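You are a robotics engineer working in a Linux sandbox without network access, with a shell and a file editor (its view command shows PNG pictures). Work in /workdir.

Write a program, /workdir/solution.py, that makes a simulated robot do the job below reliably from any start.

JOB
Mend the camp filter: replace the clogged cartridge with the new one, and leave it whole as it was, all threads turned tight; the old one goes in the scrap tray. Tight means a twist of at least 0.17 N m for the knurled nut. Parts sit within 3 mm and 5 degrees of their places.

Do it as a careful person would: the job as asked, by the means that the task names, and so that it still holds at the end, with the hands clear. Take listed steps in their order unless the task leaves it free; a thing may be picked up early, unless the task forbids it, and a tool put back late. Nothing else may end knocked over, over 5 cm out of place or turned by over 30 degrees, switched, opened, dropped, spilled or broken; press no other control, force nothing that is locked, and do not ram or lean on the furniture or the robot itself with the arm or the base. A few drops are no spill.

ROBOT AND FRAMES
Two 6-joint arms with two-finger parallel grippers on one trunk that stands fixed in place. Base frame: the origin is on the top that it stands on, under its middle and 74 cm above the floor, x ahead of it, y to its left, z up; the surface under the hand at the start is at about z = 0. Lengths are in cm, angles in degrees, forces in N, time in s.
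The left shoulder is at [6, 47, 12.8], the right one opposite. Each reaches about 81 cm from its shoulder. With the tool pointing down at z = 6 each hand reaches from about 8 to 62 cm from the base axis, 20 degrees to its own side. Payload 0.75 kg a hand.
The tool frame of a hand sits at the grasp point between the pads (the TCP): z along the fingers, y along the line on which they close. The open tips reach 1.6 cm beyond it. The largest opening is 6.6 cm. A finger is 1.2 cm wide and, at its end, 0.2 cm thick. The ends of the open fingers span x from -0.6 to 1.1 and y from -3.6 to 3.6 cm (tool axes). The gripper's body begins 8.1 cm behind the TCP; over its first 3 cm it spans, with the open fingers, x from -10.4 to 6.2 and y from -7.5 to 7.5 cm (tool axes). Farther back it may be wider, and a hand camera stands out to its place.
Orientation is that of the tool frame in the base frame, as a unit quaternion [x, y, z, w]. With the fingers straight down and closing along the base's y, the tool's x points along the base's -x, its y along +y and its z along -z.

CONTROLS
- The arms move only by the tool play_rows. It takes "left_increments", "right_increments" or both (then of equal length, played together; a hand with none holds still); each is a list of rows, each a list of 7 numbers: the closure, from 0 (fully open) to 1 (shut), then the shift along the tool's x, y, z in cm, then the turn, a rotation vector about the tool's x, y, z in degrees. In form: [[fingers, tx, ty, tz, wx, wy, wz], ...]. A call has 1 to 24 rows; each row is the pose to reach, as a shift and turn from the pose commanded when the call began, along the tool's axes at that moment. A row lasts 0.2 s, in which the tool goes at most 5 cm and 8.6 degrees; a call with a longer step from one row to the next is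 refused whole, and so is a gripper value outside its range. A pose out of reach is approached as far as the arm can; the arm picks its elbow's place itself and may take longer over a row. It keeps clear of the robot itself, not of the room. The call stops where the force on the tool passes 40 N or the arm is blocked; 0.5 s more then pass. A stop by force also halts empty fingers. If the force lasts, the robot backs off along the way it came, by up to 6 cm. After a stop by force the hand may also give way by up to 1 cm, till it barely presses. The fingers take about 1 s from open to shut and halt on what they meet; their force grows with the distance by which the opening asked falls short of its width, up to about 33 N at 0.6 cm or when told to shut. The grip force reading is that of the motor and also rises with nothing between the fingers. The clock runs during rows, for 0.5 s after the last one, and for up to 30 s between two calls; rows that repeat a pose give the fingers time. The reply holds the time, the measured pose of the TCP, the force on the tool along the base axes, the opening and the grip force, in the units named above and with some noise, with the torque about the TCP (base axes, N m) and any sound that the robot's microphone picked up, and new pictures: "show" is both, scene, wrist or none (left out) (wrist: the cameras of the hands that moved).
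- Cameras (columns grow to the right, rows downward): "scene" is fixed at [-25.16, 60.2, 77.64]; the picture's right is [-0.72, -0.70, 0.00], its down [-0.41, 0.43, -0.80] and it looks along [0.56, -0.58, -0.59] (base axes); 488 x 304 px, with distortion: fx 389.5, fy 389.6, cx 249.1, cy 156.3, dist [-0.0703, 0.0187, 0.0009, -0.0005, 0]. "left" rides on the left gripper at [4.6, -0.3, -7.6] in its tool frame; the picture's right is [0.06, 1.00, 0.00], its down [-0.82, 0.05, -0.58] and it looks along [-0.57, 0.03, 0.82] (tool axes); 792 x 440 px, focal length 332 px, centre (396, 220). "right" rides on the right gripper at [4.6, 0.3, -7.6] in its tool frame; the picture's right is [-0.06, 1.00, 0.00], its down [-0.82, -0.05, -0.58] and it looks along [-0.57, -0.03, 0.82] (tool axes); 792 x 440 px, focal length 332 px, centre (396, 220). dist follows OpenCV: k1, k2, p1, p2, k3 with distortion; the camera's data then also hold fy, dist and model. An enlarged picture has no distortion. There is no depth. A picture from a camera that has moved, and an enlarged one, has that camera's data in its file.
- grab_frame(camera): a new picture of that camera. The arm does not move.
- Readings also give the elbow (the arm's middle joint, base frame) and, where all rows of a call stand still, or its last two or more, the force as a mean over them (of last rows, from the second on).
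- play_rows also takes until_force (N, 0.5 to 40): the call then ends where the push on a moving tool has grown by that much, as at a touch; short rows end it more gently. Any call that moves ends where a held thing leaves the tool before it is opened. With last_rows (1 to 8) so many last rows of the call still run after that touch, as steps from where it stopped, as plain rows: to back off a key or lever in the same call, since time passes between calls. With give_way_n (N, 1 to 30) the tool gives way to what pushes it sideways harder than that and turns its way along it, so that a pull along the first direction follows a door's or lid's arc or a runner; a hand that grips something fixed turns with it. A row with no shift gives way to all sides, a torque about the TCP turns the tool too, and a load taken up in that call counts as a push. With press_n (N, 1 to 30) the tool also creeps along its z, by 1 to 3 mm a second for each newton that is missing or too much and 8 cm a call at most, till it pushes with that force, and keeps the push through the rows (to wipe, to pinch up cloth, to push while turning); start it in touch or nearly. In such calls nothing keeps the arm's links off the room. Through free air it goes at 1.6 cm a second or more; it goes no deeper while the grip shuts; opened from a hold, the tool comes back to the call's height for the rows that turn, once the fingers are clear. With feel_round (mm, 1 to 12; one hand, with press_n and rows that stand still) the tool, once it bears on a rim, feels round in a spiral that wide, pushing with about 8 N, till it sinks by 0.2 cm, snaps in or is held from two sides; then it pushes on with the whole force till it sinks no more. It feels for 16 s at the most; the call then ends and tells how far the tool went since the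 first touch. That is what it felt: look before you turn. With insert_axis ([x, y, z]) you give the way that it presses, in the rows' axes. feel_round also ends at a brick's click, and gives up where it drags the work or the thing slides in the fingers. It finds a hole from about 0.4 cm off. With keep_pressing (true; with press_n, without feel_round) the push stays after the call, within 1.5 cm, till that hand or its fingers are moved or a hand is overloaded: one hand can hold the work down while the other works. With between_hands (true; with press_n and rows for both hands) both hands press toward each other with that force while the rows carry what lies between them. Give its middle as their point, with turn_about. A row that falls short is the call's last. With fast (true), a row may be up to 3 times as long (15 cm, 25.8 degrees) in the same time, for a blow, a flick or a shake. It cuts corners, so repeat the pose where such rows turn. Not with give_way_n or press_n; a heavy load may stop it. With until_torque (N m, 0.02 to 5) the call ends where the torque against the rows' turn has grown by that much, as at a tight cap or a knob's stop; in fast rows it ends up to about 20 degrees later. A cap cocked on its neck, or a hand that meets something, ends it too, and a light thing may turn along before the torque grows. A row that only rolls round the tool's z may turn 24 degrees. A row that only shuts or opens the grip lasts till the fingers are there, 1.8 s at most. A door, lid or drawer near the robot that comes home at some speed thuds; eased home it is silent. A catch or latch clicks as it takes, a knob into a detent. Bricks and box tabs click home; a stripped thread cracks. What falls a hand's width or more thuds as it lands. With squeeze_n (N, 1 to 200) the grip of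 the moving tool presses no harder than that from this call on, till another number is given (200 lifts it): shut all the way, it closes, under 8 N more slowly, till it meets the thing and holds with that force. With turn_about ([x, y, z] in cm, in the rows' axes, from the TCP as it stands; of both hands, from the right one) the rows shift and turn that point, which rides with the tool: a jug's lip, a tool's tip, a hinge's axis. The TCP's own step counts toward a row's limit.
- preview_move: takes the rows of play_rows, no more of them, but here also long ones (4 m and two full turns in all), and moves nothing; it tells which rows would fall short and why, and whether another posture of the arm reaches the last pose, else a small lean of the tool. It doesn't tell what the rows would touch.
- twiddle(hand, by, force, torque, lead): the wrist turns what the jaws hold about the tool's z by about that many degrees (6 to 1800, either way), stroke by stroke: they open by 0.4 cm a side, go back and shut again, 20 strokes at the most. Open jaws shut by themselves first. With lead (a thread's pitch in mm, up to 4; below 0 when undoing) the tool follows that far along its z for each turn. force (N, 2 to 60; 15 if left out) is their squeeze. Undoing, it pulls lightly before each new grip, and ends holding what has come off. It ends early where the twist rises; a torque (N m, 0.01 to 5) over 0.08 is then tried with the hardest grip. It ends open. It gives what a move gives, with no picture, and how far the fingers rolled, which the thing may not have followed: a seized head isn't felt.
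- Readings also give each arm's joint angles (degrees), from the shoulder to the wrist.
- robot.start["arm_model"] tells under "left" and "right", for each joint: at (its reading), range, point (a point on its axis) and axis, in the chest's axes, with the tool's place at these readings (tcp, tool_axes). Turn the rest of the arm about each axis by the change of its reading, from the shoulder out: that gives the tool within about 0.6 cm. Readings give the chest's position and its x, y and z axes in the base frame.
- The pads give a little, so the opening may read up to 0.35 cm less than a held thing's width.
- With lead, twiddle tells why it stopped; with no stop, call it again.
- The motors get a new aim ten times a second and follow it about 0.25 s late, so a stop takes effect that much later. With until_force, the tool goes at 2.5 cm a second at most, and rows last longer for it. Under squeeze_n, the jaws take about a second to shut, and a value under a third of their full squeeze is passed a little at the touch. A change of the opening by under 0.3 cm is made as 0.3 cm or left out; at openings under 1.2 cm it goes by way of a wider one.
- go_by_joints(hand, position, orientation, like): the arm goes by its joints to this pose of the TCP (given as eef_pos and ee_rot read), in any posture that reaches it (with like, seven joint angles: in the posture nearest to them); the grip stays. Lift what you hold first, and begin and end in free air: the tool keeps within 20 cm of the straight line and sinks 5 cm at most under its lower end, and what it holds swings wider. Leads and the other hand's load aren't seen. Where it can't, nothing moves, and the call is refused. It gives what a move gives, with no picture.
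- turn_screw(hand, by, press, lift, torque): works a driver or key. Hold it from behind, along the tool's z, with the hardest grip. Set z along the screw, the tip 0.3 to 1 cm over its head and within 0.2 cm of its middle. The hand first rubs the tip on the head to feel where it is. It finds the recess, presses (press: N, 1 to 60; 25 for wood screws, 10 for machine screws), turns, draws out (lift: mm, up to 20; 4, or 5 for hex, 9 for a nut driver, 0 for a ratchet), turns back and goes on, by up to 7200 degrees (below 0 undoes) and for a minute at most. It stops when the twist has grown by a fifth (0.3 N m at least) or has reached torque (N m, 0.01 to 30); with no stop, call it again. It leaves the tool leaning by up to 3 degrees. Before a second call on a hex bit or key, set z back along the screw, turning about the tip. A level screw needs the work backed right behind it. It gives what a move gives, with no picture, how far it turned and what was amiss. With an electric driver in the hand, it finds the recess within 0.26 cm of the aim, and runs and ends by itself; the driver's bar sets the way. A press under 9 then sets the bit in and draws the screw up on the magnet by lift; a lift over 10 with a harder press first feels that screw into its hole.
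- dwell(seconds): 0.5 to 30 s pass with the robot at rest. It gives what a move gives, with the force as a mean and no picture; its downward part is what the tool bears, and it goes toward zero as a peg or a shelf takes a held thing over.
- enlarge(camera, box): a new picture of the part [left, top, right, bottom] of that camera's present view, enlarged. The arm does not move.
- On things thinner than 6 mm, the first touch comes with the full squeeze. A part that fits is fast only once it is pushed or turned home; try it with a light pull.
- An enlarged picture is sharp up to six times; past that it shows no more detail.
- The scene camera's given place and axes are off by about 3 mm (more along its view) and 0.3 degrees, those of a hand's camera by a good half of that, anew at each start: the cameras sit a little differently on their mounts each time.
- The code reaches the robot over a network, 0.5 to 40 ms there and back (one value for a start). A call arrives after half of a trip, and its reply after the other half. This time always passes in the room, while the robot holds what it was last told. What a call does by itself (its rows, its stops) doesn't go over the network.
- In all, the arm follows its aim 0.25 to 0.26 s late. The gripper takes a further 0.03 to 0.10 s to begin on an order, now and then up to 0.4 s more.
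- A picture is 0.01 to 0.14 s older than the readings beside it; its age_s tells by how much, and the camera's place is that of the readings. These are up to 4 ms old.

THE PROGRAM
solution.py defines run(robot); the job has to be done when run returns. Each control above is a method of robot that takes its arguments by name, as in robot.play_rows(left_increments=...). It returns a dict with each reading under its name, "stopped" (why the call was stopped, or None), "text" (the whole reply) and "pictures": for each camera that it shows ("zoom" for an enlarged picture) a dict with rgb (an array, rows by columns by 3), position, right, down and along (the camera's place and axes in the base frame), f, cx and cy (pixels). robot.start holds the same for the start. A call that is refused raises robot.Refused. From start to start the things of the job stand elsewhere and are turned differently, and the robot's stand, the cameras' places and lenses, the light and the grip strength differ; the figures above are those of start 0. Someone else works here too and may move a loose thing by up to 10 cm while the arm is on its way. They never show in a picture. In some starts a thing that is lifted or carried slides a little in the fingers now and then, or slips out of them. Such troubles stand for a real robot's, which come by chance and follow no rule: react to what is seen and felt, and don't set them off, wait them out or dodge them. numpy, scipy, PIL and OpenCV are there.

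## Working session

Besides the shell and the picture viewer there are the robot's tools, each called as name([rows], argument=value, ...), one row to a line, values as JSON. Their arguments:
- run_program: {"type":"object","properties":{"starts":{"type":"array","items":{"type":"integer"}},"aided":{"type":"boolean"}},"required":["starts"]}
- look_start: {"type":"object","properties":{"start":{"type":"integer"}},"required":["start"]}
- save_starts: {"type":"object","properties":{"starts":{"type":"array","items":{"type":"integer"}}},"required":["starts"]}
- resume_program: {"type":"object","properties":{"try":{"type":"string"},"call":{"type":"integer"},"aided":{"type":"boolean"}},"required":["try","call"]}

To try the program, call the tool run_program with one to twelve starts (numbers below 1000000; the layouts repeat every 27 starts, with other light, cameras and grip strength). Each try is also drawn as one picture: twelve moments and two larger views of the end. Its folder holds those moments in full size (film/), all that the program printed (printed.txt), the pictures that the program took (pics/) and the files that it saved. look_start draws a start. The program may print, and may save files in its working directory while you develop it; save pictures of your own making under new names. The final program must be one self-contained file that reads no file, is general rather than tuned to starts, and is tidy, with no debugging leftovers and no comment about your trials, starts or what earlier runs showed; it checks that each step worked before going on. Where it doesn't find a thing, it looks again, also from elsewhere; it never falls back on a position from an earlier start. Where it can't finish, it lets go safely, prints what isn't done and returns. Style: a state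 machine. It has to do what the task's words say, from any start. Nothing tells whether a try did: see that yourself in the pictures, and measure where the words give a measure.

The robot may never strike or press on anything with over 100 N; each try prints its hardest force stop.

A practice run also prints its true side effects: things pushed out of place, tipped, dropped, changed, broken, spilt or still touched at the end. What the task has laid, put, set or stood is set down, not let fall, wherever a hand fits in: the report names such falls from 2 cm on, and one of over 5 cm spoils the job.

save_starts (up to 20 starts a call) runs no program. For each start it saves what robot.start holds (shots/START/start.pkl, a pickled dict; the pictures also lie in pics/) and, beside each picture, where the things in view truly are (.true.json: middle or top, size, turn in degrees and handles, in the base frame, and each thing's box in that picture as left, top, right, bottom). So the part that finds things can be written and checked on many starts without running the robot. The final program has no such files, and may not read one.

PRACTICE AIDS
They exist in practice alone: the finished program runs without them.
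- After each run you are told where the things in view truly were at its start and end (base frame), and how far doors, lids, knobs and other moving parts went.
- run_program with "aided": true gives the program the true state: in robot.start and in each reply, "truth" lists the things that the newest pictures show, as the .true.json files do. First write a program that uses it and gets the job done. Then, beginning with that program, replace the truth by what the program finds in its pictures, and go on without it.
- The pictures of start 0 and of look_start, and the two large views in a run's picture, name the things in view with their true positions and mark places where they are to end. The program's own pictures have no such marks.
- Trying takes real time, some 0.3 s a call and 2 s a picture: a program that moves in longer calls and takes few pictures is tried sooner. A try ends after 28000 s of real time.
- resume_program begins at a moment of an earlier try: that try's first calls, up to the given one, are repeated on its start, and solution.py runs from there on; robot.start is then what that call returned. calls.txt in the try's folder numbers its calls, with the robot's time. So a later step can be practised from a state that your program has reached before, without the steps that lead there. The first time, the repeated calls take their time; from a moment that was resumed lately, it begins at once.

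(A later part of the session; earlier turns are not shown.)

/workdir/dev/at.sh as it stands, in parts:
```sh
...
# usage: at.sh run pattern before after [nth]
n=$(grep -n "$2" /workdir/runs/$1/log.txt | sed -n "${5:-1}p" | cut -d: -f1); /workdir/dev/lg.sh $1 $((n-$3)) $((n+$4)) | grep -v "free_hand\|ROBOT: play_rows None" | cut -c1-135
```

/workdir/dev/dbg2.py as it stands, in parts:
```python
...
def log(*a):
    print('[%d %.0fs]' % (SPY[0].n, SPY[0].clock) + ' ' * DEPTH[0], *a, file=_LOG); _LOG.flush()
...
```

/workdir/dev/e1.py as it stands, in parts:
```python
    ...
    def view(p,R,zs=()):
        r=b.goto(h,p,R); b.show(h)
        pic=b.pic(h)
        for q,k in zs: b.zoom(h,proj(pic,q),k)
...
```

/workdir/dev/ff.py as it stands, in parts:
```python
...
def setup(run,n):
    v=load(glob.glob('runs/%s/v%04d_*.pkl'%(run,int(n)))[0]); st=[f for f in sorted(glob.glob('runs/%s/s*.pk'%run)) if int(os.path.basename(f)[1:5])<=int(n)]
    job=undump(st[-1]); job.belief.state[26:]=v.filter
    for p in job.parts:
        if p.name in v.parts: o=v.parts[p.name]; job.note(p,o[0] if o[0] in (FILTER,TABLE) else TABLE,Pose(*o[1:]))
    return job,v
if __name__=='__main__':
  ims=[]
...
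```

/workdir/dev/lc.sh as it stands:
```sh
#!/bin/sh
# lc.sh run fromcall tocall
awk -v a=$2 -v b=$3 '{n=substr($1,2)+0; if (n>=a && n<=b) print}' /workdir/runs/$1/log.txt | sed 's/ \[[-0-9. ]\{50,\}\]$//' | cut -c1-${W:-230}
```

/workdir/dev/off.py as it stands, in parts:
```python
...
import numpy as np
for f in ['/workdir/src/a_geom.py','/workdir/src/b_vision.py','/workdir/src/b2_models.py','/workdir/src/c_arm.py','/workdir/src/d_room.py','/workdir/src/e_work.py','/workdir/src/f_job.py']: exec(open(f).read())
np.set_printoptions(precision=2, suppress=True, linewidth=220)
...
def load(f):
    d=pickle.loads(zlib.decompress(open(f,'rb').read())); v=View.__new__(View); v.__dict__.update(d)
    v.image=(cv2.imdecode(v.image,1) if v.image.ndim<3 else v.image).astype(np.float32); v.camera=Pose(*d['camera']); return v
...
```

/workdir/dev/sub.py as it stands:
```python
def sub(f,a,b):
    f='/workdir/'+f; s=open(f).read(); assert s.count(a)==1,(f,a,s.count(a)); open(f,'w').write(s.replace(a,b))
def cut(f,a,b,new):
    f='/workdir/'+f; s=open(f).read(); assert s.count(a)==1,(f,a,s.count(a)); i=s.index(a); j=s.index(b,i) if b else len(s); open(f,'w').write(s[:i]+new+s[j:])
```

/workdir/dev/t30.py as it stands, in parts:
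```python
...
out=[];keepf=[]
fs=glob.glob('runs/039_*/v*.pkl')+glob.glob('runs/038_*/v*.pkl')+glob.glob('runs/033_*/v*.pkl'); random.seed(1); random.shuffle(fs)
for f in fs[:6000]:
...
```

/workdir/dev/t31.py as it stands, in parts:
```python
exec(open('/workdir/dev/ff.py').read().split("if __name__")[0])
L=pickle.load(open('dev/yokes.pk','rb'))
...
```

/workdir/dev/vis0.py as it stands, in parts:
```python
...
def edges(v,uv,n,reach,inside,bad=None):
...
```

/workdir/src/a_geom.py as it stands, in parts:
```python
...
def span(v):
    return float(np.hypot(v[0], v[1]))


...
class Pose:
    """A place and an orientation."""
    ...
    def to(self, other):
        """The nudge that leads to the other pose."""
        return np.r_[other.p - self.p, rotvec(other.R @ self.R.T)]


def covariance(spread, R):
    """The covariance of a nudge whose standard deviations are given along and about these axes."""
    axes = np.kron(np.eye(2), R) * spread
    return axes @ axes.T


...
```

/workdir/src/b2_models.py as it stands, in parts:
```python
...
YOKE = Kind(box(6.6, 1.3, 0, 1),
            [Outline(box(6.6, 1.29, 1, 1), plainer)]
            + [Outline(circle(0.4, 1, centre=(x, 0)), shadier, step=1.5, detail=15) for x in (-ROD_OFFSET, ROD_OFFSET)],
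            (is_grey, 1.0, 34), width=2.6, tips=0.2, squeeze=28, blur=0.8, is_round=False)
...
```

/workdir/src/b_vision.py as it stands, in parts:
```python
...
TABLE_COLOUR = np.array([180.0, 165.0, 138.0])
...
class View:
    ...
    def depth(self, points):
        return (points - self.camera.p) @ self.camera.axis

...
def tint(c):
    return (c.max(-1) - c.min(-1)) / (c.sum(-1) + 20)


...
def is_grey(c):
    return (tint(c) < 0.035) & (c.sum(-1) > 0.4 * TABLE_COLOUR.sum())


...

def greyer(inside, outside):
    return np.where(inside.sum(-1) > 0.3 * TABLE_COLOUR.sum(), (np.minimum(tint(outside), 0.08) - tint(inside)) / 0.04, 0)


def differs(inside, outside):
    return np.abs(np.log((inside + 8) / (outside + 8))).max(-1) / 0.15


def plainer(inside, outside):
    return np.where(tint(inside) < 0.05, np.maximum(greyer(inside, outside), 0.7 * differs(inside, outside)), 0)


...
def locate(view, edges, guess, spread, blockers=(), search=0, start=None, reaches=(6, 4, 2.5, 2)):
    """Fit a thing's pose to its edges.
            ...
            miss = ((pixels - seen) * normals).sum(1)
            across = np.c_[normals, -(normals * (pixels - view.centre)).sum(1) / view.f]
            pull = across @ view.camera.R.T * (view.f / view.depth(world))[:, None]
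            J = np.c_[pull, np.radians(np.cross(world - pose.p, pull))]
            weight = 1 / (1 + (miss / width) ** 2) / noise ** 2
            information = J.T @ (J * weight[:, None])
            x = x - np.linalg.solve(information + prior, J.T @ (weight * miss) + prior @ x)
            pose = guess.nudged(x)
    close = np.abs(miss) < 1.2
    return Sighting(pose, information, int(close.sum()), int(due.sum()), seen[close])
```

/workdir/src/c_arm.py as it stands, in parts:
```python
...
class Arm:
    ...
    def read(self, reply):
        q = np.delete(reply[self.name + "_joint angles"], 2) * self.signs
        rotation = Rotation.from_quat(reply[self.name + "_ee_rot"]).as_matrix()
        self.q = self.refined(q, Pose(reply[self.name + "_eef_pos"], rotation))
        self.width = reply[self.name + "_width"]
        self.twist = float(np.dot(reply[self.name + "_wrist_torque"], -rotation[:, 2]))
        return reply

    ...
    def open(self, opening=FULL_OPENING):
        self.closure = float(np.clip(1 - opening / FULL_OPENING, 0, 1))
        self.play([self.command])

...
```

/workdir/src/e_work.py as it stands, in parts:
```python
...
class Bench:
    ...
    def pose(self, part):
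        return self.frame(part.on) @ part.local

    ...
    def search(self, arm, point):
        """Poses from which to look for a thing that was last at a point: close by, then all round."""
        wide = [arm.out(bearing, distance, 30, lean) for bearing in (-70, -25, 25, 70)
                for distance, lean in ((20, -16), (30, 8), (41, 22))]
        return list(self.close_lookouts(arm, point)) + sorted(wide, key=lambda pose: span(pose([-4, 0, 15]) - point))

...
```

View /workdir/pics/m.png

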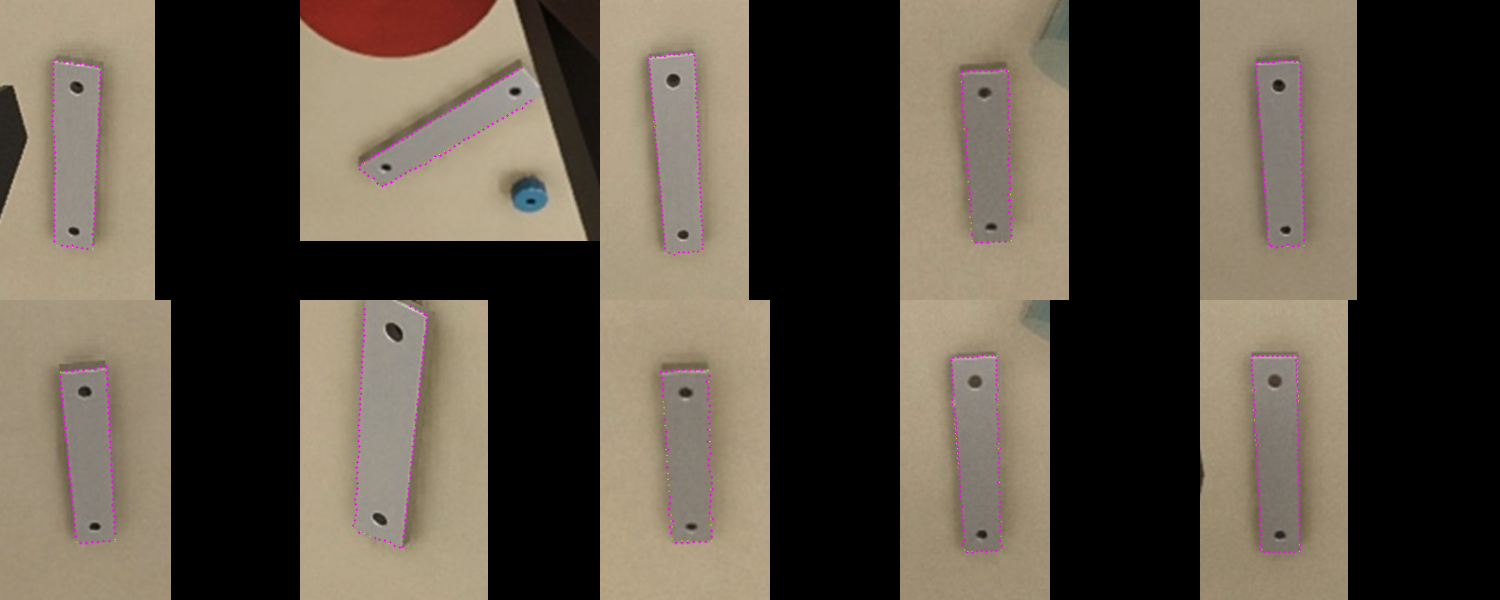

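```bash
cd /workdir; cat > dev/t32.py <<'E'
exec(open('/workdir/dev/ff.py').read().split("if __name__")[0])
def mk(lim,cap,den):
    def t(i,o):
        g=np.where(i.sum(-1) > 0.3 * TABLE_COLOUR.sum(), (np.minimum(tint(o), cap) - tint(i)) / den, 0)
        return np.where(tint(i)<lim,np.maximum(g,.7*differs(i,o)),0)
    return t
out=[]
for run in sorted(glob.glob('runs/039_*')):
    seen=set()
    for l in open(run+'/log.txt'):
        if 'sees yoke True' in l:
            n=int(l.split()[0][1:]); f=glob.glob(run+'/v%04d_*'%n)
            if not f or n in seen: continue
            seen.add(n); v=load(f[0]); on,p,R=v.parts['yoke']; P=Pose(p,R); r=[]
            for t in (plainer,mk(.068,.1,.04)):
                YOKE.edges[0].test=t; r.append(locate(v,YOKE.edges,P,covariance([.4,.4,.4,.3,3,3],R),search=14))
            d=r[0].pose.to(r[1].pose); out.append([r[0].share,r[1].share,r[1].share-r[0].share,span(d),abs(d[2]),abs(d[5])])
            if span(d)>.08: print(f,on,np.array(out[-1]))
out=np.array(out); print(len(out)); print(np.percentile(out,[0,5,25,50,75,95,100],axis=0))
E
python3 dev/t32.py; python3 dev/ff.py 039_start14:56 039_start14:54
```

```text
['runs/039_start14/v0242_r.pkl'] right [0.59 0.83 0.24 0.08 0.04 0.05]
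['runs/039_start14/v0249_r.pkl'] table [0.76 0.99 0.22 0.1  0.04 0.03]
['runs/039_start20/v0264_r.pkl'] filter [0.66 0.89 0.23 0.09 0.03 0.06]
['runs/039_start20/v0279_r.pkl'] table [0.64 0.94 0.3  0.14 0.05 0.02]
141
[[ 0.59  0.83 -0.06  0.    0.    0.  ]
 [ 0.79  0.89 -0.    0.    0.    0.  ]
 [ 0.92  0.93  0.    0.    0.    0.  ]
 [ 0.95  0.96  0.01  0.    0.    0.  ]
 [ 0.97  0.98  0.01  0.01  0.    0.01]
 [ 0.99  1.    0.17  0.05  0.02  0.04]
 [ 1.    1.    0.3   0.14  0.05  0.06]]
039_start14:56 98 1.0
039_start14:54 200 0.9852216748768473
```

View /workdir/pics/m.png

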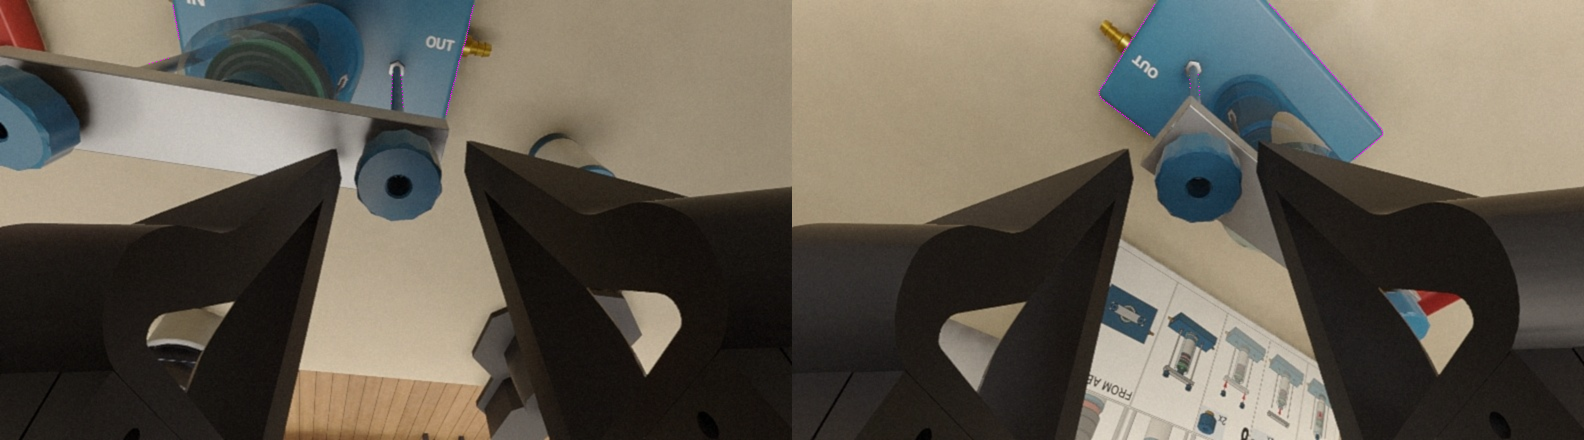

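```bash
cd /workdir; python3 - <<'E'
exec(open('dev/sub.py').read())
sub('src/b_vision.py','(tint(c) < 0.035) &','(tint(c) < 0.066) &')
cut('src/b_vision.py','def greyer(','def differs(','')
sub('src/b_vision.py','''    return np.where(tint(inside) < 0.05, np.maximum(greyer(inside, outside), 0.7 * differs(inside, outside)), 0)''',
'''    greyer = (np.minimum(tint(outside), 0.1) - tint(inside)) / 0.04 * (inside.sum(-1) > 0.3 * TABLE_COLOUR.sum())
    return np.where(tint(inside) < 0.068, np.maximum(greyer, 0.7 * differs(inside, outside)), 0)''')
E
cat > dev/shares.py <<'E'
import glob,re,sys,collections,numpy as np
S=collections.defaultdict(list)
for pat in sys.argv[1:]:
  for run in sorted(glob.glob('runs/%s_*'%pat)):
    for l in open(run+'/log.txt'):
        m=re.search(r'\[(\d+) .*(filter [rl]|sees [a-z ]+) (True|False|None) (\d+)/([\d.]+)',l)
        if m: S[m[2],m[3]].append((float(m[5]),int(m[4]),run[5:]+':'+m[1]))
for k in sorted(S):
    a=np.array([x[0] for x in S[k]]); print(k,len(a),np.round(np.percentile(a,[0,1,5,50,100]),2),'min matched',min(x[1] for x in S[k]), [x[2] for x in sorted(S[k],reverse=k[1]!='True')[:3]])
E
python3 dev/shares.py 033 039
```

```text
('filter l', 'True') 96 [0.87 0.89 0.91 0.96 1.  ] min matched 87 ['039_start4:23', '039_start11:23', '033_start12:20']
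('filter r', 'False') 7 [0.44 0.44 0.44 0.54 0.9 ] min matched 35 ['033_start15:332', '033_start15:100', '039_start2:213']
('filter r', 'None') 19 [0.14 0.17 0.27 1.   1.  ] min matched 5 ['039_start26:713', '039_start16:746', '039_start0:599']
('filter r', 'True') 2006 [0.02 0.61 0.7  0.9  1.  ] min matched 8 ['039_start4:40', '039_start2:40', '039_start12:41']
('sees carbon block', 'False') 2 [0.05 0.05 0.06 0.14 0.24] min matched 14 ['039_start20:562', '039_start20:562']
('sees carbon block', 'True') 333 [0.71 0.75 0.79 0.88 1.  ] min matched 66 ['039_start2:350', '039_start20:347', '039_start12:593']
('sees clogged cartridge', 'False') 4 [0.14 0.14 0.15 0.38 0.56] min matched 9 ['033_start11:345', '033_start11:390', '033_start11:347']
('sees clogged cartridge', 'True') 281 [0.6  0.65 0.77 0.87 1.  ] min matched 32 ['039_start21:498', '039_start21:456', '039_start21:460']
('sees dome', 'False') 8 [0.09 0.09 0.1  0.14 0.24] min matched 11 ['039_start4:667', '039_start2:708', '039_start4:312']
('sees dome', 'True') 346 [0.48 0.52 0.59 0.77 0.97] min matched 61 ['039_start16:675', '039_start4:695', '039_start16:665']
('sees far nut', 'False') 3 [0.   0.   0.02 0.18 0.24] min matched 0 ['039_start26:244', '039_start0:222', '039_start1:751']
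('sees far nut', 'True') 207 [0.46 0.47 0.62 0.81 1.  ] min matched 45 ['039_start1:771', '039_start1:798', '039_start1:764']
('sees near nut', 'False') 5 [0.   0.   0.02 0.14 0.34] min matched 0 ['039_start0:630', '039_start0:789', '039_start0:740']
('sees near nut', 'True') 204 [0.55 0.56 0.65 0.8  1.  ] min matched 45 ['039_start0:666', '039_start0:668', '039_start14:143']
('sees new cartridge', 'False') 33 [0.   0.   0.   0.   0.35] min matched 0 ['039_start1:387', '039_start11:449', '039_start26:472']
('sees new cartridge', 'True') 344 [0.56 0.59 0.64 0.83 1.  ] min matched 49 ['039_start5:59', '039_start12:469', '039_start2:59']
('sees scrap tray', 'False') 5 [0. 0. 0. 0. 0.] min matched 0 ['033_start11:446', '033_start11:443', '033_start11:440']
('sees scrap tray', 'True') 50 [0.65 0.67 0.77 0.95 1.  ] min matched 31 ['033_start24:365', '039_start5:452', '033_start8:328']
('sees seal ring', 'False') 14 [0. 0. 0. 0. 0.] min matched 0 ['039_start4:497', '039_start21:605', '039_start20:392']
('sees seal ring', 'True') 352 [0.88 0.89 0.91 1.   1.  ] min matched 44 ['039_start11:555', '033_start12:450', '039_start4:520']
('sees yoke', 'False') 56 [0.   0.   0.   0.   0.19] min matched 0 ['033_start7:559', '039_start1:609', '039_start0:566']
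('sees yoke', 'True') 294 [0.55 0.69 0.86 0.96 1.  ] min matched 96 ['039_start14:242', '039_start14:249', '039_start20:279']
```

```bash
cd /workdir; grep -h "filter r False" runs/033_*/log.txt runs/039_*/log.txt | cut -c1-120; dev/lc.sh 039_start2 208 216;  dev/lc.sh 039_start1 755 800 | grep "sees far"; cat dev/t25.py; python3 dev/ff.py 039_start1:771:far_nut 039_start1:798:far_nut 039_start16:675:dome 039_start4:695:dome
```

```text
[1011 1400s]  filter r False 35/0.44 F [ 37.95 -12.44] 84.2 err [0.95 0.06] -0.8 tilt 0 [-1.87 -0.04  0.08  3.78 -0.94 -
[100 120s] filter r False 211/0.68 F [33.78 -9.46] 82.7 err [ 0.98 -0.26] -1.3 tilt 0 [-1.99  0.34 -0.58  2.19  0.4  -1.
[332 444s]   filter r False 353/0.90 F [33.37 -9.38] 83.0 err [ 0.77 -0.38] -1.0 tilt 0 [-1.93  0.11 -0.33  2.28 -0.05 -
[56 59s] filter r False 209/0.53 F [ 36.88 -15.11] 89.4 err [-0.12 -0.11] -0.6 tilt 0 [-0.63  1.05 -1.34  0.31  2.78 -1.
[56 59s] filter r False 215/0.54 F [ 36.88 -15.11] 89.4 err [-0.12 -0.11] -0.6 tilt 0 [-0.63  1.05 -1.34  0.31  2.78 -1.
[213 283s]  filter r False 208/0.62 F [ 33.95 -11.6 ] 85.3 err [ 2.05 -0.5 ] 4.3 tilt 0 [-0.17  0.16 -0.1   0.04 -3.9  -
[931 1188s]  filter r False 36/0.45 F [ 36.44 -13.8 ] 87.2 err [-0.16 -0.  ] 0.2 tilt 0 [-0.07  0.81 -0.79 -0.83  2.02  
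[208 274s]  shut 2.27 17.6 F [-2.6, -3.7, 2.2]
[209 278s]  roll -300 q6 -148.8 lag -0.3 twist -0.10 2.14 F [1.0, 1.2, -0.1]
[213 283s]  filter r False 208/0.62 F [ 33.95 -11.6 ] 85.3 err [ 2.05 -0.5 ] 4.3 tilt 0
[213 283s]  filter r True 205/0.61 F [ 33.35 -11.08] 81.1 err [1.45 0.02] 0.1 tilt 0
[215 286s]  settled [ 0.02 -0.01  0.11] [-0.22 -0.19  0.11]
[216 287s]  shut 2.25 19.4 F [4.9, 6.7, 2.1]
[764 978s]    sees far nut True 85/0.47 [33.78  1.59 -0.33] tilt [ 0. -0.] true [34.1, 1.3, 1.1] tilt 90 err [-0.18  0.15 -0.23]
[766 980s]    sees far nut True 115/0.47 [33.73  1.58 -0.38] tilt [ 0. -0.] true [34.1, 1.3, 1.1] tilt 90 err [-0.22  0.14 -0.28]
[771 985s]   sees far nut True 82/0.46 [-0.05  0.04  2.36] tilt [-0.26 -0.36] true [34.2, 1.4, 2.2] tilt 90 err [-0.17  0.13 -0.07]
[778 1005s]    sees far nut True 92/0.51 [-0.04  0.06  2.37] tilt [ 0.14 -0.16] true [43.6, -23.5, 4.8] tilt 90 err [-0.17  0.1  -0.13]
[796 1034s]    sees far nut True 66/0.52 [ 43.13 -23.47  -0.37] tilt [-0.01 -0.01] true [43.4, -23.5, 1.1] tilt 90 err [-0.17  0.21 -0.27]
[798 1036s]    sees far nut True 79/0.47 [ 43.17 -23.44  -0.63] tilt [-0.01 -0.02] true [43.4, -23.5, 1.1] tilt 90 err [-0.14  0.24 -0.53]
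exec(open('/workdir/dev/off.py').read())
from multiprocessing import Pool
def do(run):
    out=[]; st=sorted(glob.glob(run+'/s*take_apart.pk'))
    if not st: return out
    job=undump(st[0])
    for f in sorted(glob.glob(run+'/v*_r.pkl')):
        d=pickle.loads(zlib.decompress(open(f,'rb').read()))
        if span(d['hand'][0]-np.r_[d['filter'][:2],0])>2.5 or any(o[0]=='right' for o in d['parts'].values()): continue
        v=load(f); job.belief.state[26:]=v.filter
        if any(v.parts[n.name][0]=='filter' for n in job.nuts): continue
        for p in job.parts: o=v.parts[p.name]; job.note(p,o[0] if o[0] in (FILTER,TABLE) else TABLE,Pose(*o[1:]))
        pile=[job.old if job.old.on==FILTER else job.new]+job.stack; on=[p for p in pile if p.on==FILTER]
        if pile[:len(on)]!=on: continue
        for tag,p in (('present',on[-1] if on else None),('absent',pile[len(on)] if len(on)<len(pile) else None)):
            if p is None: continue
            keep=p.on,p.local; p.on,p.local=FILTER,Pose(p.seat)
            over=v.hand[0][2]-(p.seat[2]+p.kind.grasp().p[2]+p.kind.clear)
            s=job.sight(v,p,SEATED); q=job.belief.filter().inverse()@s.pose
            out.append((p.name.split()[-1],tag,over,s.matched,s.share,span(q.p-p.seat),f[5:-6])); p.on,p.local=keep
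    return out
if __name__=='__main__':
    R=sum(Pool(8).map(do,sorted(glob.glob('runs/033_*')+glob.glob('runs/038_*'))),[])
    for name in 'cartridge ring block dome yoke'.split():
        for tag in ('present','absent'):
            r=[x for x in R if x[0]==name and x[1]==tag and x[2]>(-0.5 if tag=='present' else -6)]
            if not r: continue
            sh=np.array([x[4] for x in r]); r.sort(key=lambda x:x[4]*(1 if tag=='present' else -1))
            print(name,tag,len(r),np.percentile(sh,[0,5,50,95,100]),[('%.1f %d %.2f %.2f'%x[2:6],x[6]) for x in r[:3]])
039_start1:771:far_nut 19 0.13194444444444445 [([22.1, -15.3, 19.4], 0), ([34.2, 1.4, 2.2], 90)] [33.9   1.68  0.75]
039_start1:798:far_nut 29 0.14871794871794872 [([22.1, -15.3, 19.4], 0), ([43.4, -23.5, 1.1], 90)] [ 43.13 -23.47  -0.37]
039_start16:675:dome 144 0.5255474452554745 [([41.9, -59.7, 10.4], 1)] [ 41.76 -59.89   3.47]
039_start4:695:dome 0 0.0 [([54.0, -39.0, 3.8], 90)] [ 54.77 -35.41   1.05]
```

View /workdir/pics/m.png

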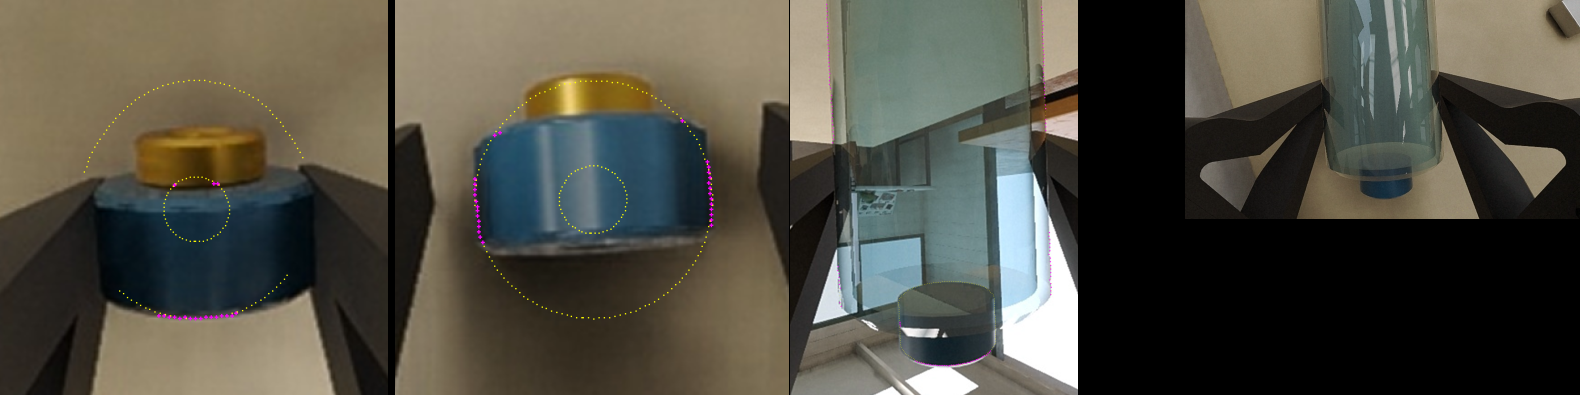

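```bash
cd /workdir; python3 dev/t25.py | cut -c1-100; python3 - <<'E'
exec(open('dev/sub.py').read())
sub('src/b_vision.py','close = np.abs(miss) < 1.2','close = np.abs(miss) < np.maximum(1.2, 0.05 * view.f / view.depth(world))')
E
python3 dev/t25.py | cut -c1-100; python3 dev/t27.py 038_start26:250:far_nut 038_start0:224:far_nut 038_start0:677:near_nut
```

```text
cartridge present 46 [0.35 0.65 0.79 0.84 0.86] [('1.0 34 0.35 1.35', '038_start16/v0449'), ('3.5 55
cartridge absent 1 [0.71 0.71 0.71 0.71 0.71] [('2.9 60 0.71 0.10', '038_start5/v0446')]
ring present 43 [0.   0.96 1.   1.   1.  ] [('6.5 0 0.00 0.00', '038_start20/v0332'), ('0.4 108 0.93
ring absent 70 [0.   0.   0.   0.   0.99] [('2.8 106 0.99 0.16', '038_start2/v0394'), ('-3.9 1 0.01 
block present 48 [0.26 0.3  0.88 0.94 0.94] [('4.8 38 0.26 0.12', '038_start26/v0351'), ('0.4 84 0.2
block absent 67 [0.02 0.03 0.06 0.08 0.88] [('3.1 232 0.88 0.07', '038_start20/v0332'), ('-4.9 31 0.
dome present 42 [0.58 0.6  0.75 0.85 0.89] [('0.1 93 0.58 0.14', '033_start15/v0557'), ('0.3 86 0.59
dome absent 73 [0.06 0.08 0.12 0.63 0.76] [('3.1 82 0.76 0.10', '038_start2/v0316'), ('3.1 72 0.72 0
yoke present 39 [0.82 0.84 0.92 0.95 0.95] [('0.6 199 0.82 0.05', '038_start4/v0260'), ('0.6 204 0.8
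yoke absent 64 [0.08 0.11 0.14 0.19 0.34] [('-0.7 79 0.34 1.15', '033_start17/v0284'), ('-1.0 49 0.2
cartridge present 46 [0.36 0.68 0.8  0.86 0.86] [('1.0 35 0.36 1.35', '038_start16/v0449'), ('3.5 55
cartridge absent 1 [0.71 0.71 0.71 0.71 0.71] [('2.9 60 0.71 0.10', '038_start5/v0446')]
ring present 43 [0.   0.98 1.   1.   1.  ] [('6.5 0 0.00 0.00', '038_start20/v0332'), ('0.4 113 0.96
ring absent 70 [0.   0.   0.   0.   0.99] [('2.8 106 0.99 0.16', '038_start2/v0394'), ('-3.9 1 0.01 
block present 48 [0.26 0.3  0.89 0.94 0.95] [('4.8 38 0.26 0.12', '038_start26/v0351'), ('0.4 86 0.2
block absent 67 [0.03 0.04 0.07 0.1  0.89] [('3.1 235 0.89 0.07', '038_start20/v0332'), ('-4.8 37 0.
dome present 42 [0.62 0.64 0.79 0.88 0.89] [('0.3 90 0.62 0.14', '038_start20/v0672'), ('0.1 103 0.6
dome absent 73 [0.06 0.08 0.13 0.69 0.76] [('3.1 82 0.76 0.10', '038_start2/v0316'), ('3.1 72 0.72 0
yoke present 39 [0.89 0.92 0.94 0.96 0.97] [('0.2 223 0.89 0.08', '033_start10/v0591'), ('0.7 216 0.
yoke absent 64 [0.12 0.13 0.19 0.31 0.36] [('-0.7 84 0.36 1.15', '033_start17/v0284'), ('-5.8 156 0.
038_start26 250 far nut [180, 0] ['t180 y3 3.37 (167 0.94)', 't0 y3 2.14 (83 0.71)', 't42 y-178 1.79 (74 0.61)', 't42 y-107 1.41 (61 0.50)']
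038_start0 224 far nut [180, 0] ['t180 y51 2.90 (148 0.83)', 't0 y51 1.65 (68 0.58)', 't90 y-126 1.53 (65 0.54)', 't42 y-132 1.45 (63 0.52)']
038_start0 677 near nut [180, 0] ['t180 y174 3.67 (204 0.97)', 't0 y37 3.26 (117 0.99)', 't42 y177 2.23 (100 0.70)', 't42 y-145 1.78 (73 0.61)']
```

```bash
cd /workdir; grep -E '^\[(71[89]|72[0-6]),' runs/039_start5/follow.txt; sed -n '719,726p' runs/039_start5/calls.txt | cut -c1-400; grep -h -A1 "sees [a-z]* nut" runs/039_*/log.txt runs/033_*/log.txt | grep "nod [01]" | awk '{print $4,$6,$10,$11,$12}' | head -70 | column -c 200
```

```text
[718, "right", "follow2", 1.0, [50.819, 28.081, 51.775, 1.351, 97.919, -151.273], [50.819, 28.081, 51.775, 1.351, 97.919, -151.273], [50.78, 27.486, 53.472, 1.08, 96.865, -151.31], [50.63, 24.794, 53.562, 0.86, 96.565, -151.51], [50.74, 27.553, 53.282, 0.999, 96.888, -151.289]]
[725, "left", "follow2", 0.13636363636363624, [-0.198, -19.692, 92.692, 1.193, 106.745, -0.723], [-0.198, -19.692, 92.692, 1.193, 106.745, -0.723], [-0.198, -19.692, 92.692, 1.193, 106.745, -0.723], [-0.198, -20.469, 92.362, 1.193, 106.695, -0.723], [0.098, -20.632, 93.078, 1.189, 106.896, -0.632]]
719 911.8 s play_rows
720 911.8 s grab_frame
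721 913.8 s play_rows
722 915.7 s play_rows
723 917.6 s play_rows
724 919.1 s play_rows
725 919.9 s play_rows
726 921.6 s play_rowsbash: column: command not found
```

```bash
cd /workdir; for s in 1 4 5 11 16 21 26; do echo "== $s"; awk '/STATE tighten_nuts/{f=1} /STATE put_back/{f=0} f' runs/039_start$s/log.txt | awk '/tighten /{printf "\n%s %s: ",$4,$5} /shut/{printf "| "} /roll/{printf "%d:%s ",$6,$10}' ; echo; done | cut -c1-900
```

```text
== 1

near nut: | -144:0.03 -139:0.04 -134:0.07 -114:0.05 -95:0.06 -75:0.03 -54:0.06 -34:0.04 -14:0.05 5:0.04 24:0.14 29:0.18 34:0.19 39:0.20 44:0.25 49:0.25 54:0.34 
far nut: | -145:0.21 -140:0.20 -135:0.20 -130:0.25 -125:0.28 -120:0.24 -115:0.25 -110:0.29 -106:0.33 -101:0.35 
== 4

near nut: | -146:0.06 -141:0.04 -136:0.07 -116:0.04 -96:0.05 -76:0.03 -56:0.04 -36:0.05 -16:0.01 3:0.05 23:0.07 42:0.07 63:0.18 68:0.15 73:0.16 77:0.23 82:0.34 
far nut: | -146:0.15 -141:0.17 -136:0.20 -132:0.18 -126:0.19 -121:0.16 -116:0.21 -112:0.21 -107:0.24 -102:0.24 -96:0.25 -92:0.29 -87:0.29 -82:0.28 -77:0.27 -72:0.34 
== 5

near nut: | -146:0.06 -141:0.03 -136:0.08 -116:0.05 -96:0.04 -76:0.05 -56:0.08 -37:0.06 -17:0.10 2:0.03 22:0.09 42:0.23 47:0.28 52:0.31 57:0.32 62:0.37 
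far nut: | -147:0.21 -142:0.17 -137:0.23 -132:0.22 -127:0.28 -122:0.27 -117:0.18 -112:0.32 -107:0.33 
== 11

near nut: | -147:0.04 -141:0.02 -136:-0.01 -117:0.06 -97:0.05 -77:0.04 -57:0.07 -37:0.06 -17:0.09 2:0.10 22:0.12 41:0.24 47:0.36 
far nut: | -147:0.19 -142:0.13 -137:0.19 -132:0.18 -127:0.22 -122:0.28 -117:0.23 -112:0.28 -107:0.32 -102:0.36 
== 16

near nut: | -148:0.08 -143:0.08 -138:0.07 -133:0.09 -113:0.04 -93:0.02 -73:0.07 -53:0.04 -33:0.05 -13:0.04 6:0.06 26:0.16 31:0.13 50:0.28 55:0.35 
far nut: | -148:0.23 -143:0.24 -138:0.25 -134:0.25 -128:0.23 -123:0.26 -118:0.18 -113:0.27 -109:0.30 -103:0.34 
== 21

near nut: | -147:0.07 -142:0.04 -137:0.06 -117:0.04 -97:0.04 -77:0.02 -57:0.05 -37:0.06 -17:0.04 2:0.04 22:0.05 41:0.13 47:0.13 52:0.23 56:0.20 61:0.27 66:0.27 71:0.31 76:0.39 
far nut: | -148:0.17 -143:0.27 -138:0.18 -133:0.22 -128:0.24 -123:0.24 -118:0.27 -113:0.31 -108:0.31 -103:0.36 
== 26

near nut: | -140:0.05 -136:0.04 -116:0.05 -96:0.04 -76:0.03 -56:0.02 -36:0.06 -16:0.02 3:0.03 23:0.16 28:0.18 33:0.24 38:0.21 43:0.26 48:0.29 53:0.37 
far nut: | -141:0.23 -136:0.24 -131:0.23 -127:0.21 -122:0.30 -116:0.28 -112:0.26 -106:0.19 -102:0.27 -96:0.17 -91:0.25 -87:0.31 -82:0.36 
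```

```bash
cd /workdir; grep -h "ROBOT:" runs/03[039]_*/log.txt | sed 's/.*ROBOT://' | cut -c1-130 | sed 's/[0-9]\+/N/g' | sort | uniq -c | sort -rn | head; python3 - <<'E'
import glob,re,numpy as np
for run in sorted(glob.glob('runs/03[039]_*')):
    t=open(run+'/log.txt').read()
    if 'STATE tighten_nuts' not in t: continue
    t=t[t.index('STATE run_nuts_down'):]; a,b=t.split('STATE tighten_nuts',1)
    f=[float(x) for x in re.findall(r'twist (\S+)',a)]
    segs=[[float(x) for x in re.findall(r'twist (\S+)',s)] for s in b.split('tighten ')[1:]]
    print(run[5:],'free %.3f sd %.3f'%(np.mean(f),np.std(f)),[ (len(s),round(np.mean(s[-3:]),2),s[-1]) for s in segs if s])
E
```

```text
     30  play_rows None ['heard: thud']
     12  play_rows None ['left hand out of reach, approached as far as the arm can: row N (row N: the arm is stretched; short by N.N cm an
     10  play_rows None ['the left wrist leant on something, up to N N']
      6  play_rows None ["left hand out of reach, approached as far as the arm can: row N (row N: the arm would meet the robot's body; sho
      4  play_rows None ['left hand out of reach, approached as far as the arm can: row N (row N: joint N at its end (N is at the shoulder
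      3  play_rows stopped in row N (right hand): the held thing left the tool; the commanded pose is now the measured one ['stopped in ro
      2  play_rows None ['the left forearm leant on something, up to N N']
      2  play_rows None ['heard: thud, thud']
      1  play_rows stopped in row N (right hand): the held thing left the tool; the commanded pose is now the measured one ['heard: thud',
      1  play_rows stopped in row N (right hand): the held thing left the tool; the commanded pose is now the measured one ['heard: thud'
030_start0 free 0.044 sd 0.022 [(21, np.float64(0.33), 0.4), (11, np.float64(0.33), 0.34)]
030_start18 free 0.043 sd 0.025 [(20, np.float64(0.28), 0.4), (8, np.float64(0.32), 0.33)]
030_start20 free 0.045 sd 0.024 [(15, np.float64(0.33), 0.36), (10, np.float64(0.28), 0.34)]
030_start22 free 0.042 sd 0.022 [(16, np.float64(0.31), 0.36), (10, np.float64(0.31), 0.35)]
030_start3 free 0.030 sd 0.017 [(17, np.float64(0.33), 0.36), (10, np.float64(0.31), 0.35)]
030_start5 free 0.048 sd 0.024 [(20, np.float64(0.35), 0.4), (11, np.float64(0.28), 0.38)]
030_start6 free 0.053 sd 0.020 [(18, np.float64(0.3), 0.36), (12, np.float64(0.3), 0.34)]
030_start9 free 0.037 sd 0.014 [(15, np.float64(0.28), 0.34), (13, np.float64(0.32), 0.38)]
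033_start10 free 0.041 sd 0.027 [(19, np.float64(0.34), 0.37), (11, np.float64(0.33), 0.37)]
033_start12 free 0.028 sd 0.034 [(18, np.float64(0.28), 0.35), (15, np.float64(0.31), 0.36)]
033_start13 free 0.040 sd 0.020 [(17, np.float64(0.34), 0.37), (13, np.float64(0.33), 0.37)]
033_start15 free 0.044 sd 0.018 [(16, np.float64(0.29), 0.34), (12, np.float64(0.33), 0.36)]
033_start19 free 0.057 sd 0.020 [(16, np.float64(0.3), 0.34), (12, np.float64(0.33), 0.38)]
033_start23 free 0.052 sd 0.029 [(17, np.float64(0.3), 0.34), (16, np.float64(0.34), 0.38)]
033_start24 free 0.039 sd 0.018 [(14, np.float64(0.23), 0.34), (15, np.float64(0.31), 0.36)]
033_start25 free 0.047 sd 0.020 [(15, np.float64(0.31), 0.34), (14, np.float64(0.32), 0.34)]
033_start7 free 0.037 sd 0.023 [(14, np.float64(0.3), 0.35), (12, np.float64(0.32), 0.37)]
033_start8 free 0.030 sd 0.017 [(17, np.float64(0.3), 0.37), (9, np.float64(0.31), 0.34)]
039_start1 free 0.045 sd 0.013 [(17, np.float64(0.28), 0.34), (10, np.float64(0.32), 0.35)]
039_start11 free 0.022 sd 0.019 [(13, np.float64(0.24), 0.36), (10, np.float64(0.32), 0.36)]
039_start16 free 0.045 sd 0.025 [(15, np.float64(0.25), 0.35), (10, np.float64(0.3), 0.34)]
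039_start21 free 0.030 sd 0.024 [(19, np.float64(0.32), 0.39), (10, np.float64(0.33), 0.36)]
039_start26 free 0.043 sd 0.023 [(16, np.float64(0.31), 0.37), (13, np.float64(0.31), 0.36)]
039_start4 free 0.042 sd 0.021 [(17, np.float64(0.24), 0.34), (16, np.float64(0.3), 0.34)]
039_start5 free 0.044 sd 0.013 [(16, np.float64(0.33), 0.37), (9, np.float64(0.28), 0.33)]
```

```bash
cd /workdir; grep "ROBOT:" runs/03[0389]_*/log.txt | grep -v "thud\|held thing" | sed 's/log.txt://; s/runs.//; s/ROBOT: play_rows None//' | cut -c1-210
```

```text
033_start11/[351 485s]      ["left hand out of reach, approached as far as the arm can: row 7 (row 7: the arm would meet the robot's body; short by 2.2 cm and 4.0 degrees)", 'the left forearm leant on something
033_start11/[352 487s]      ["left hand out of reach, approached as far as the arm can: row 7 (row 7: the arm would meet the robot's body; short by 1.8 cm and 1.0 degrees)", 'the left forearm leant on something
033_start11/[354 492s]      ['the left forearm leant on something, up to 12 N']
033_start11/[355 494s]      ["left hand out of reach, approached as far as the arm can: row 3 (row 3: the arm would meet the robot's body; short by 0.4 cm and 0.0 degrees)", 'the left wrist leant on something, 
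033_start11/[357 499s]      ['the left wrist leant on something, up to 10 N']
033_start11/[358 501s]      ['the left wrist leant on something, up to 9 N']
033_start11/[359 502s]      ['the left wrist leant on something, up to 9 N']
033_start11/[360 502s]      ['the left wrist leant on something, up to 9 N']
033_start11/[361 508s]      ['the left wrist leant on something, up to 9 N']
033_start11/[363 511s]      ['left hand out of reach, approached as far as the arm can: row 4 (row 4: the arm is stretched; short by 2.6 cm and 3.0 degrees)']
033_start11/[365 514s]      ['left hand out of reach, approached as far as the arm can: row 1 (row 1: the arm is stretched; short by 3.5 cm and 3.0 degrees)']
033_start11/[369 527s]      ['left hand out of reach, approached as far as the arm can: row 1 (row 1: the arm is stretched; short by 1.1 cm and 1.0 degrees)']
033_start11/[396 568s]      ["left hand out of reach, approached as far as the arm can: row 7 (row 7: the arm would meet the robot's body; short by 2.3 cm and 4.0 degrees)", 'the left wrist leant on something, 
033_start11/[397 570s]      ["left hand out of reach, approached as far as the arm can: row 7 (row 7: the arm would meet the robot's body; short by 1.3 cm and 1.0 degrees)", 'the left forearm leant on something
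033_start11/[399 575s]      ['the left forearm leant on something, up to 14 N']
033_start11/[400 576s]      ["left hand out of reach, approached as far as the arm can: row 2 (row 2: the arm would meet the robot's body; short by 0.4 cm and 1.0 degrees)", 'the left wrist leant on something, 
033_start11/[402 582s]      ['the left wrist leant on something, up to 8 N']
033_start11/[403 584s]      ['the left wrist leant on something, up to 8 N']
033_start11/[404 584s]      ['the left wrist leant on something, up to 8 N']
033_start11/[405 585s]      ['the left wrist leant on something, up to 8 N']
033_start11/[406 590s]      ['the left wrist leant on something, up to 8 N']
033_start11/[408 594s]      ['left hand out of reach, approached as far as the arm can: row 4 (row 4: the arm is stretched; short by 2.9 cm and 4.0 degrees)']
033_start11/[410 596s]      ['left hand out of reach, approached as far as the arm can: row 1 (row 1: the arm is stretched; short by 3.4 cm and 3.0 degrees)']
033_start11/[412 602s]      ['left hand out of reach, approached as far as the arm can: row 4 (row 4: the arm is stretched; short by 0.3 cm and 0.0 degrees)']
033_start11/[415 607s]      ['left hand out of reach, approached as far as the arm can: row 2 (row 2: the arm is stretched; short by 1.2 cm and 1.0 degrees)']
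033_start11/[422 619s]     ['left hand out of reach, approached as far as the arm can: row 2 (row 2: joint 3 at its end (1 is at the shoulder); short by 3.3 cm and 5.0 degrees)']
033_start11/[428 625s]    ['left hand out of reach, approached as far as the arm can: row 1 (row 1: joint 3 at its end (1 is at the shoulder); short by 1.1 cm and 2.0 degrees)']
033_start11/[432 631s]     ['left hand out of reach, approached as far as the arm can: row 1 (row 1: joint 3 at its end (1 is at the shoulder); short by 1.0 cm and 3.0 degrees)']
033_start11/[433 632s]     ['left hand out of reach, approached as far as the arm can: row 1 (row 1: joint 3 at its end (1 is at the shoulder); short by 2.0 cm and 3.0 degrees)']
033_start11/[435 632s]     ['left hand out of reach, approached as far as the arm can: row 1 (row 1: the arm is stretched; short by 3.5 cm and 6.0 degrees)']
033_start11/[438 634s]     ['left hand out of reach, approached as far as the arm can: row 1 (row 1: the arm is stretched; short by 1.1 cm and 2.0 degrees)']
033_start11/[441 636s]     ['left hand out of reach, approached as far as the arm can: row 2 (row 2: the arm is stretched; short by 1.1 cm and 2.0 degrees)']
033_start11/[444 638s]     ['left hand out of reach, approached as far as the arm can: row 2 (row 2: the arm is stretched; short by 3.5 cm and 6.0 degrees)']
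033_start11/[445 639s]     ['left hand out of reach, approached as far as the arm can: row 1 (row 1: the arm is stretched; short by 1.3 cm and 3.0 degrees)']
038_start0/[229 318s]       ['the right forearm leant on something, up to 10 N']
038_start0/[231 320s]       ['the right forearm leant on something, up to 10 N']
038_start0/[232 320s]       ['the right forearm leant on something, up to 11 N']
038_start0/[233 321s]       ['the right forearm leant on something, up to 11 N']
038_start0/[234 322s]       ['the right forearm leant on something, up to 10 N']
038_start0/[235 324s]       ['the right forearm leant on something, up to 4 N']
038_start0/[236 326s]       ['the right forearm leant on something, up to 6 N']
038_start0/[237 327s]       ['the right forearm leant on something, up to 6 N']
038_start14/[295 386s]       ["right hand out of reach, approached as far as the arm can: row 6 (row 6: the arm would meet the robot's body; short by 0.9 cm and 0.0 degrees)"]
038_start14/[300 397s]       ["right hand out of reach, approached as far as the arm can: row 14 (row 14: the arm would meet the robot's body; short by 0.5 cm and 2.0 degrees)"]
038_start14/[301 401s]      ROBOT: play_rows stopped in row 16 (right hand): the force on the tool passed its limit at 46 N (the readings are from after the stop); the commanded pose is now the measured one ["r
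038_start5/[758 961s]     ROBOT: play_rows stopped in row 4 (right hand): the force on the tool passed its limit at 40 N (the readings are from after the stop); the commanded pose is now the measured one ['stop
038_start5/[804 1018s]    ROBOT: play_rows stopped in row 5 (right hand): the force on the tool passed its limit at 40 N (the readings are from after the stop); the commanded pose is now the measured one ['stop
039_start5/[724 919s]    ROBOT: play_rows stopped in row 5 (right hand): the force on the tool passed its limit at 40 N (the readings are from after the stop); the commanded pose is now the measured one ['stopp
```

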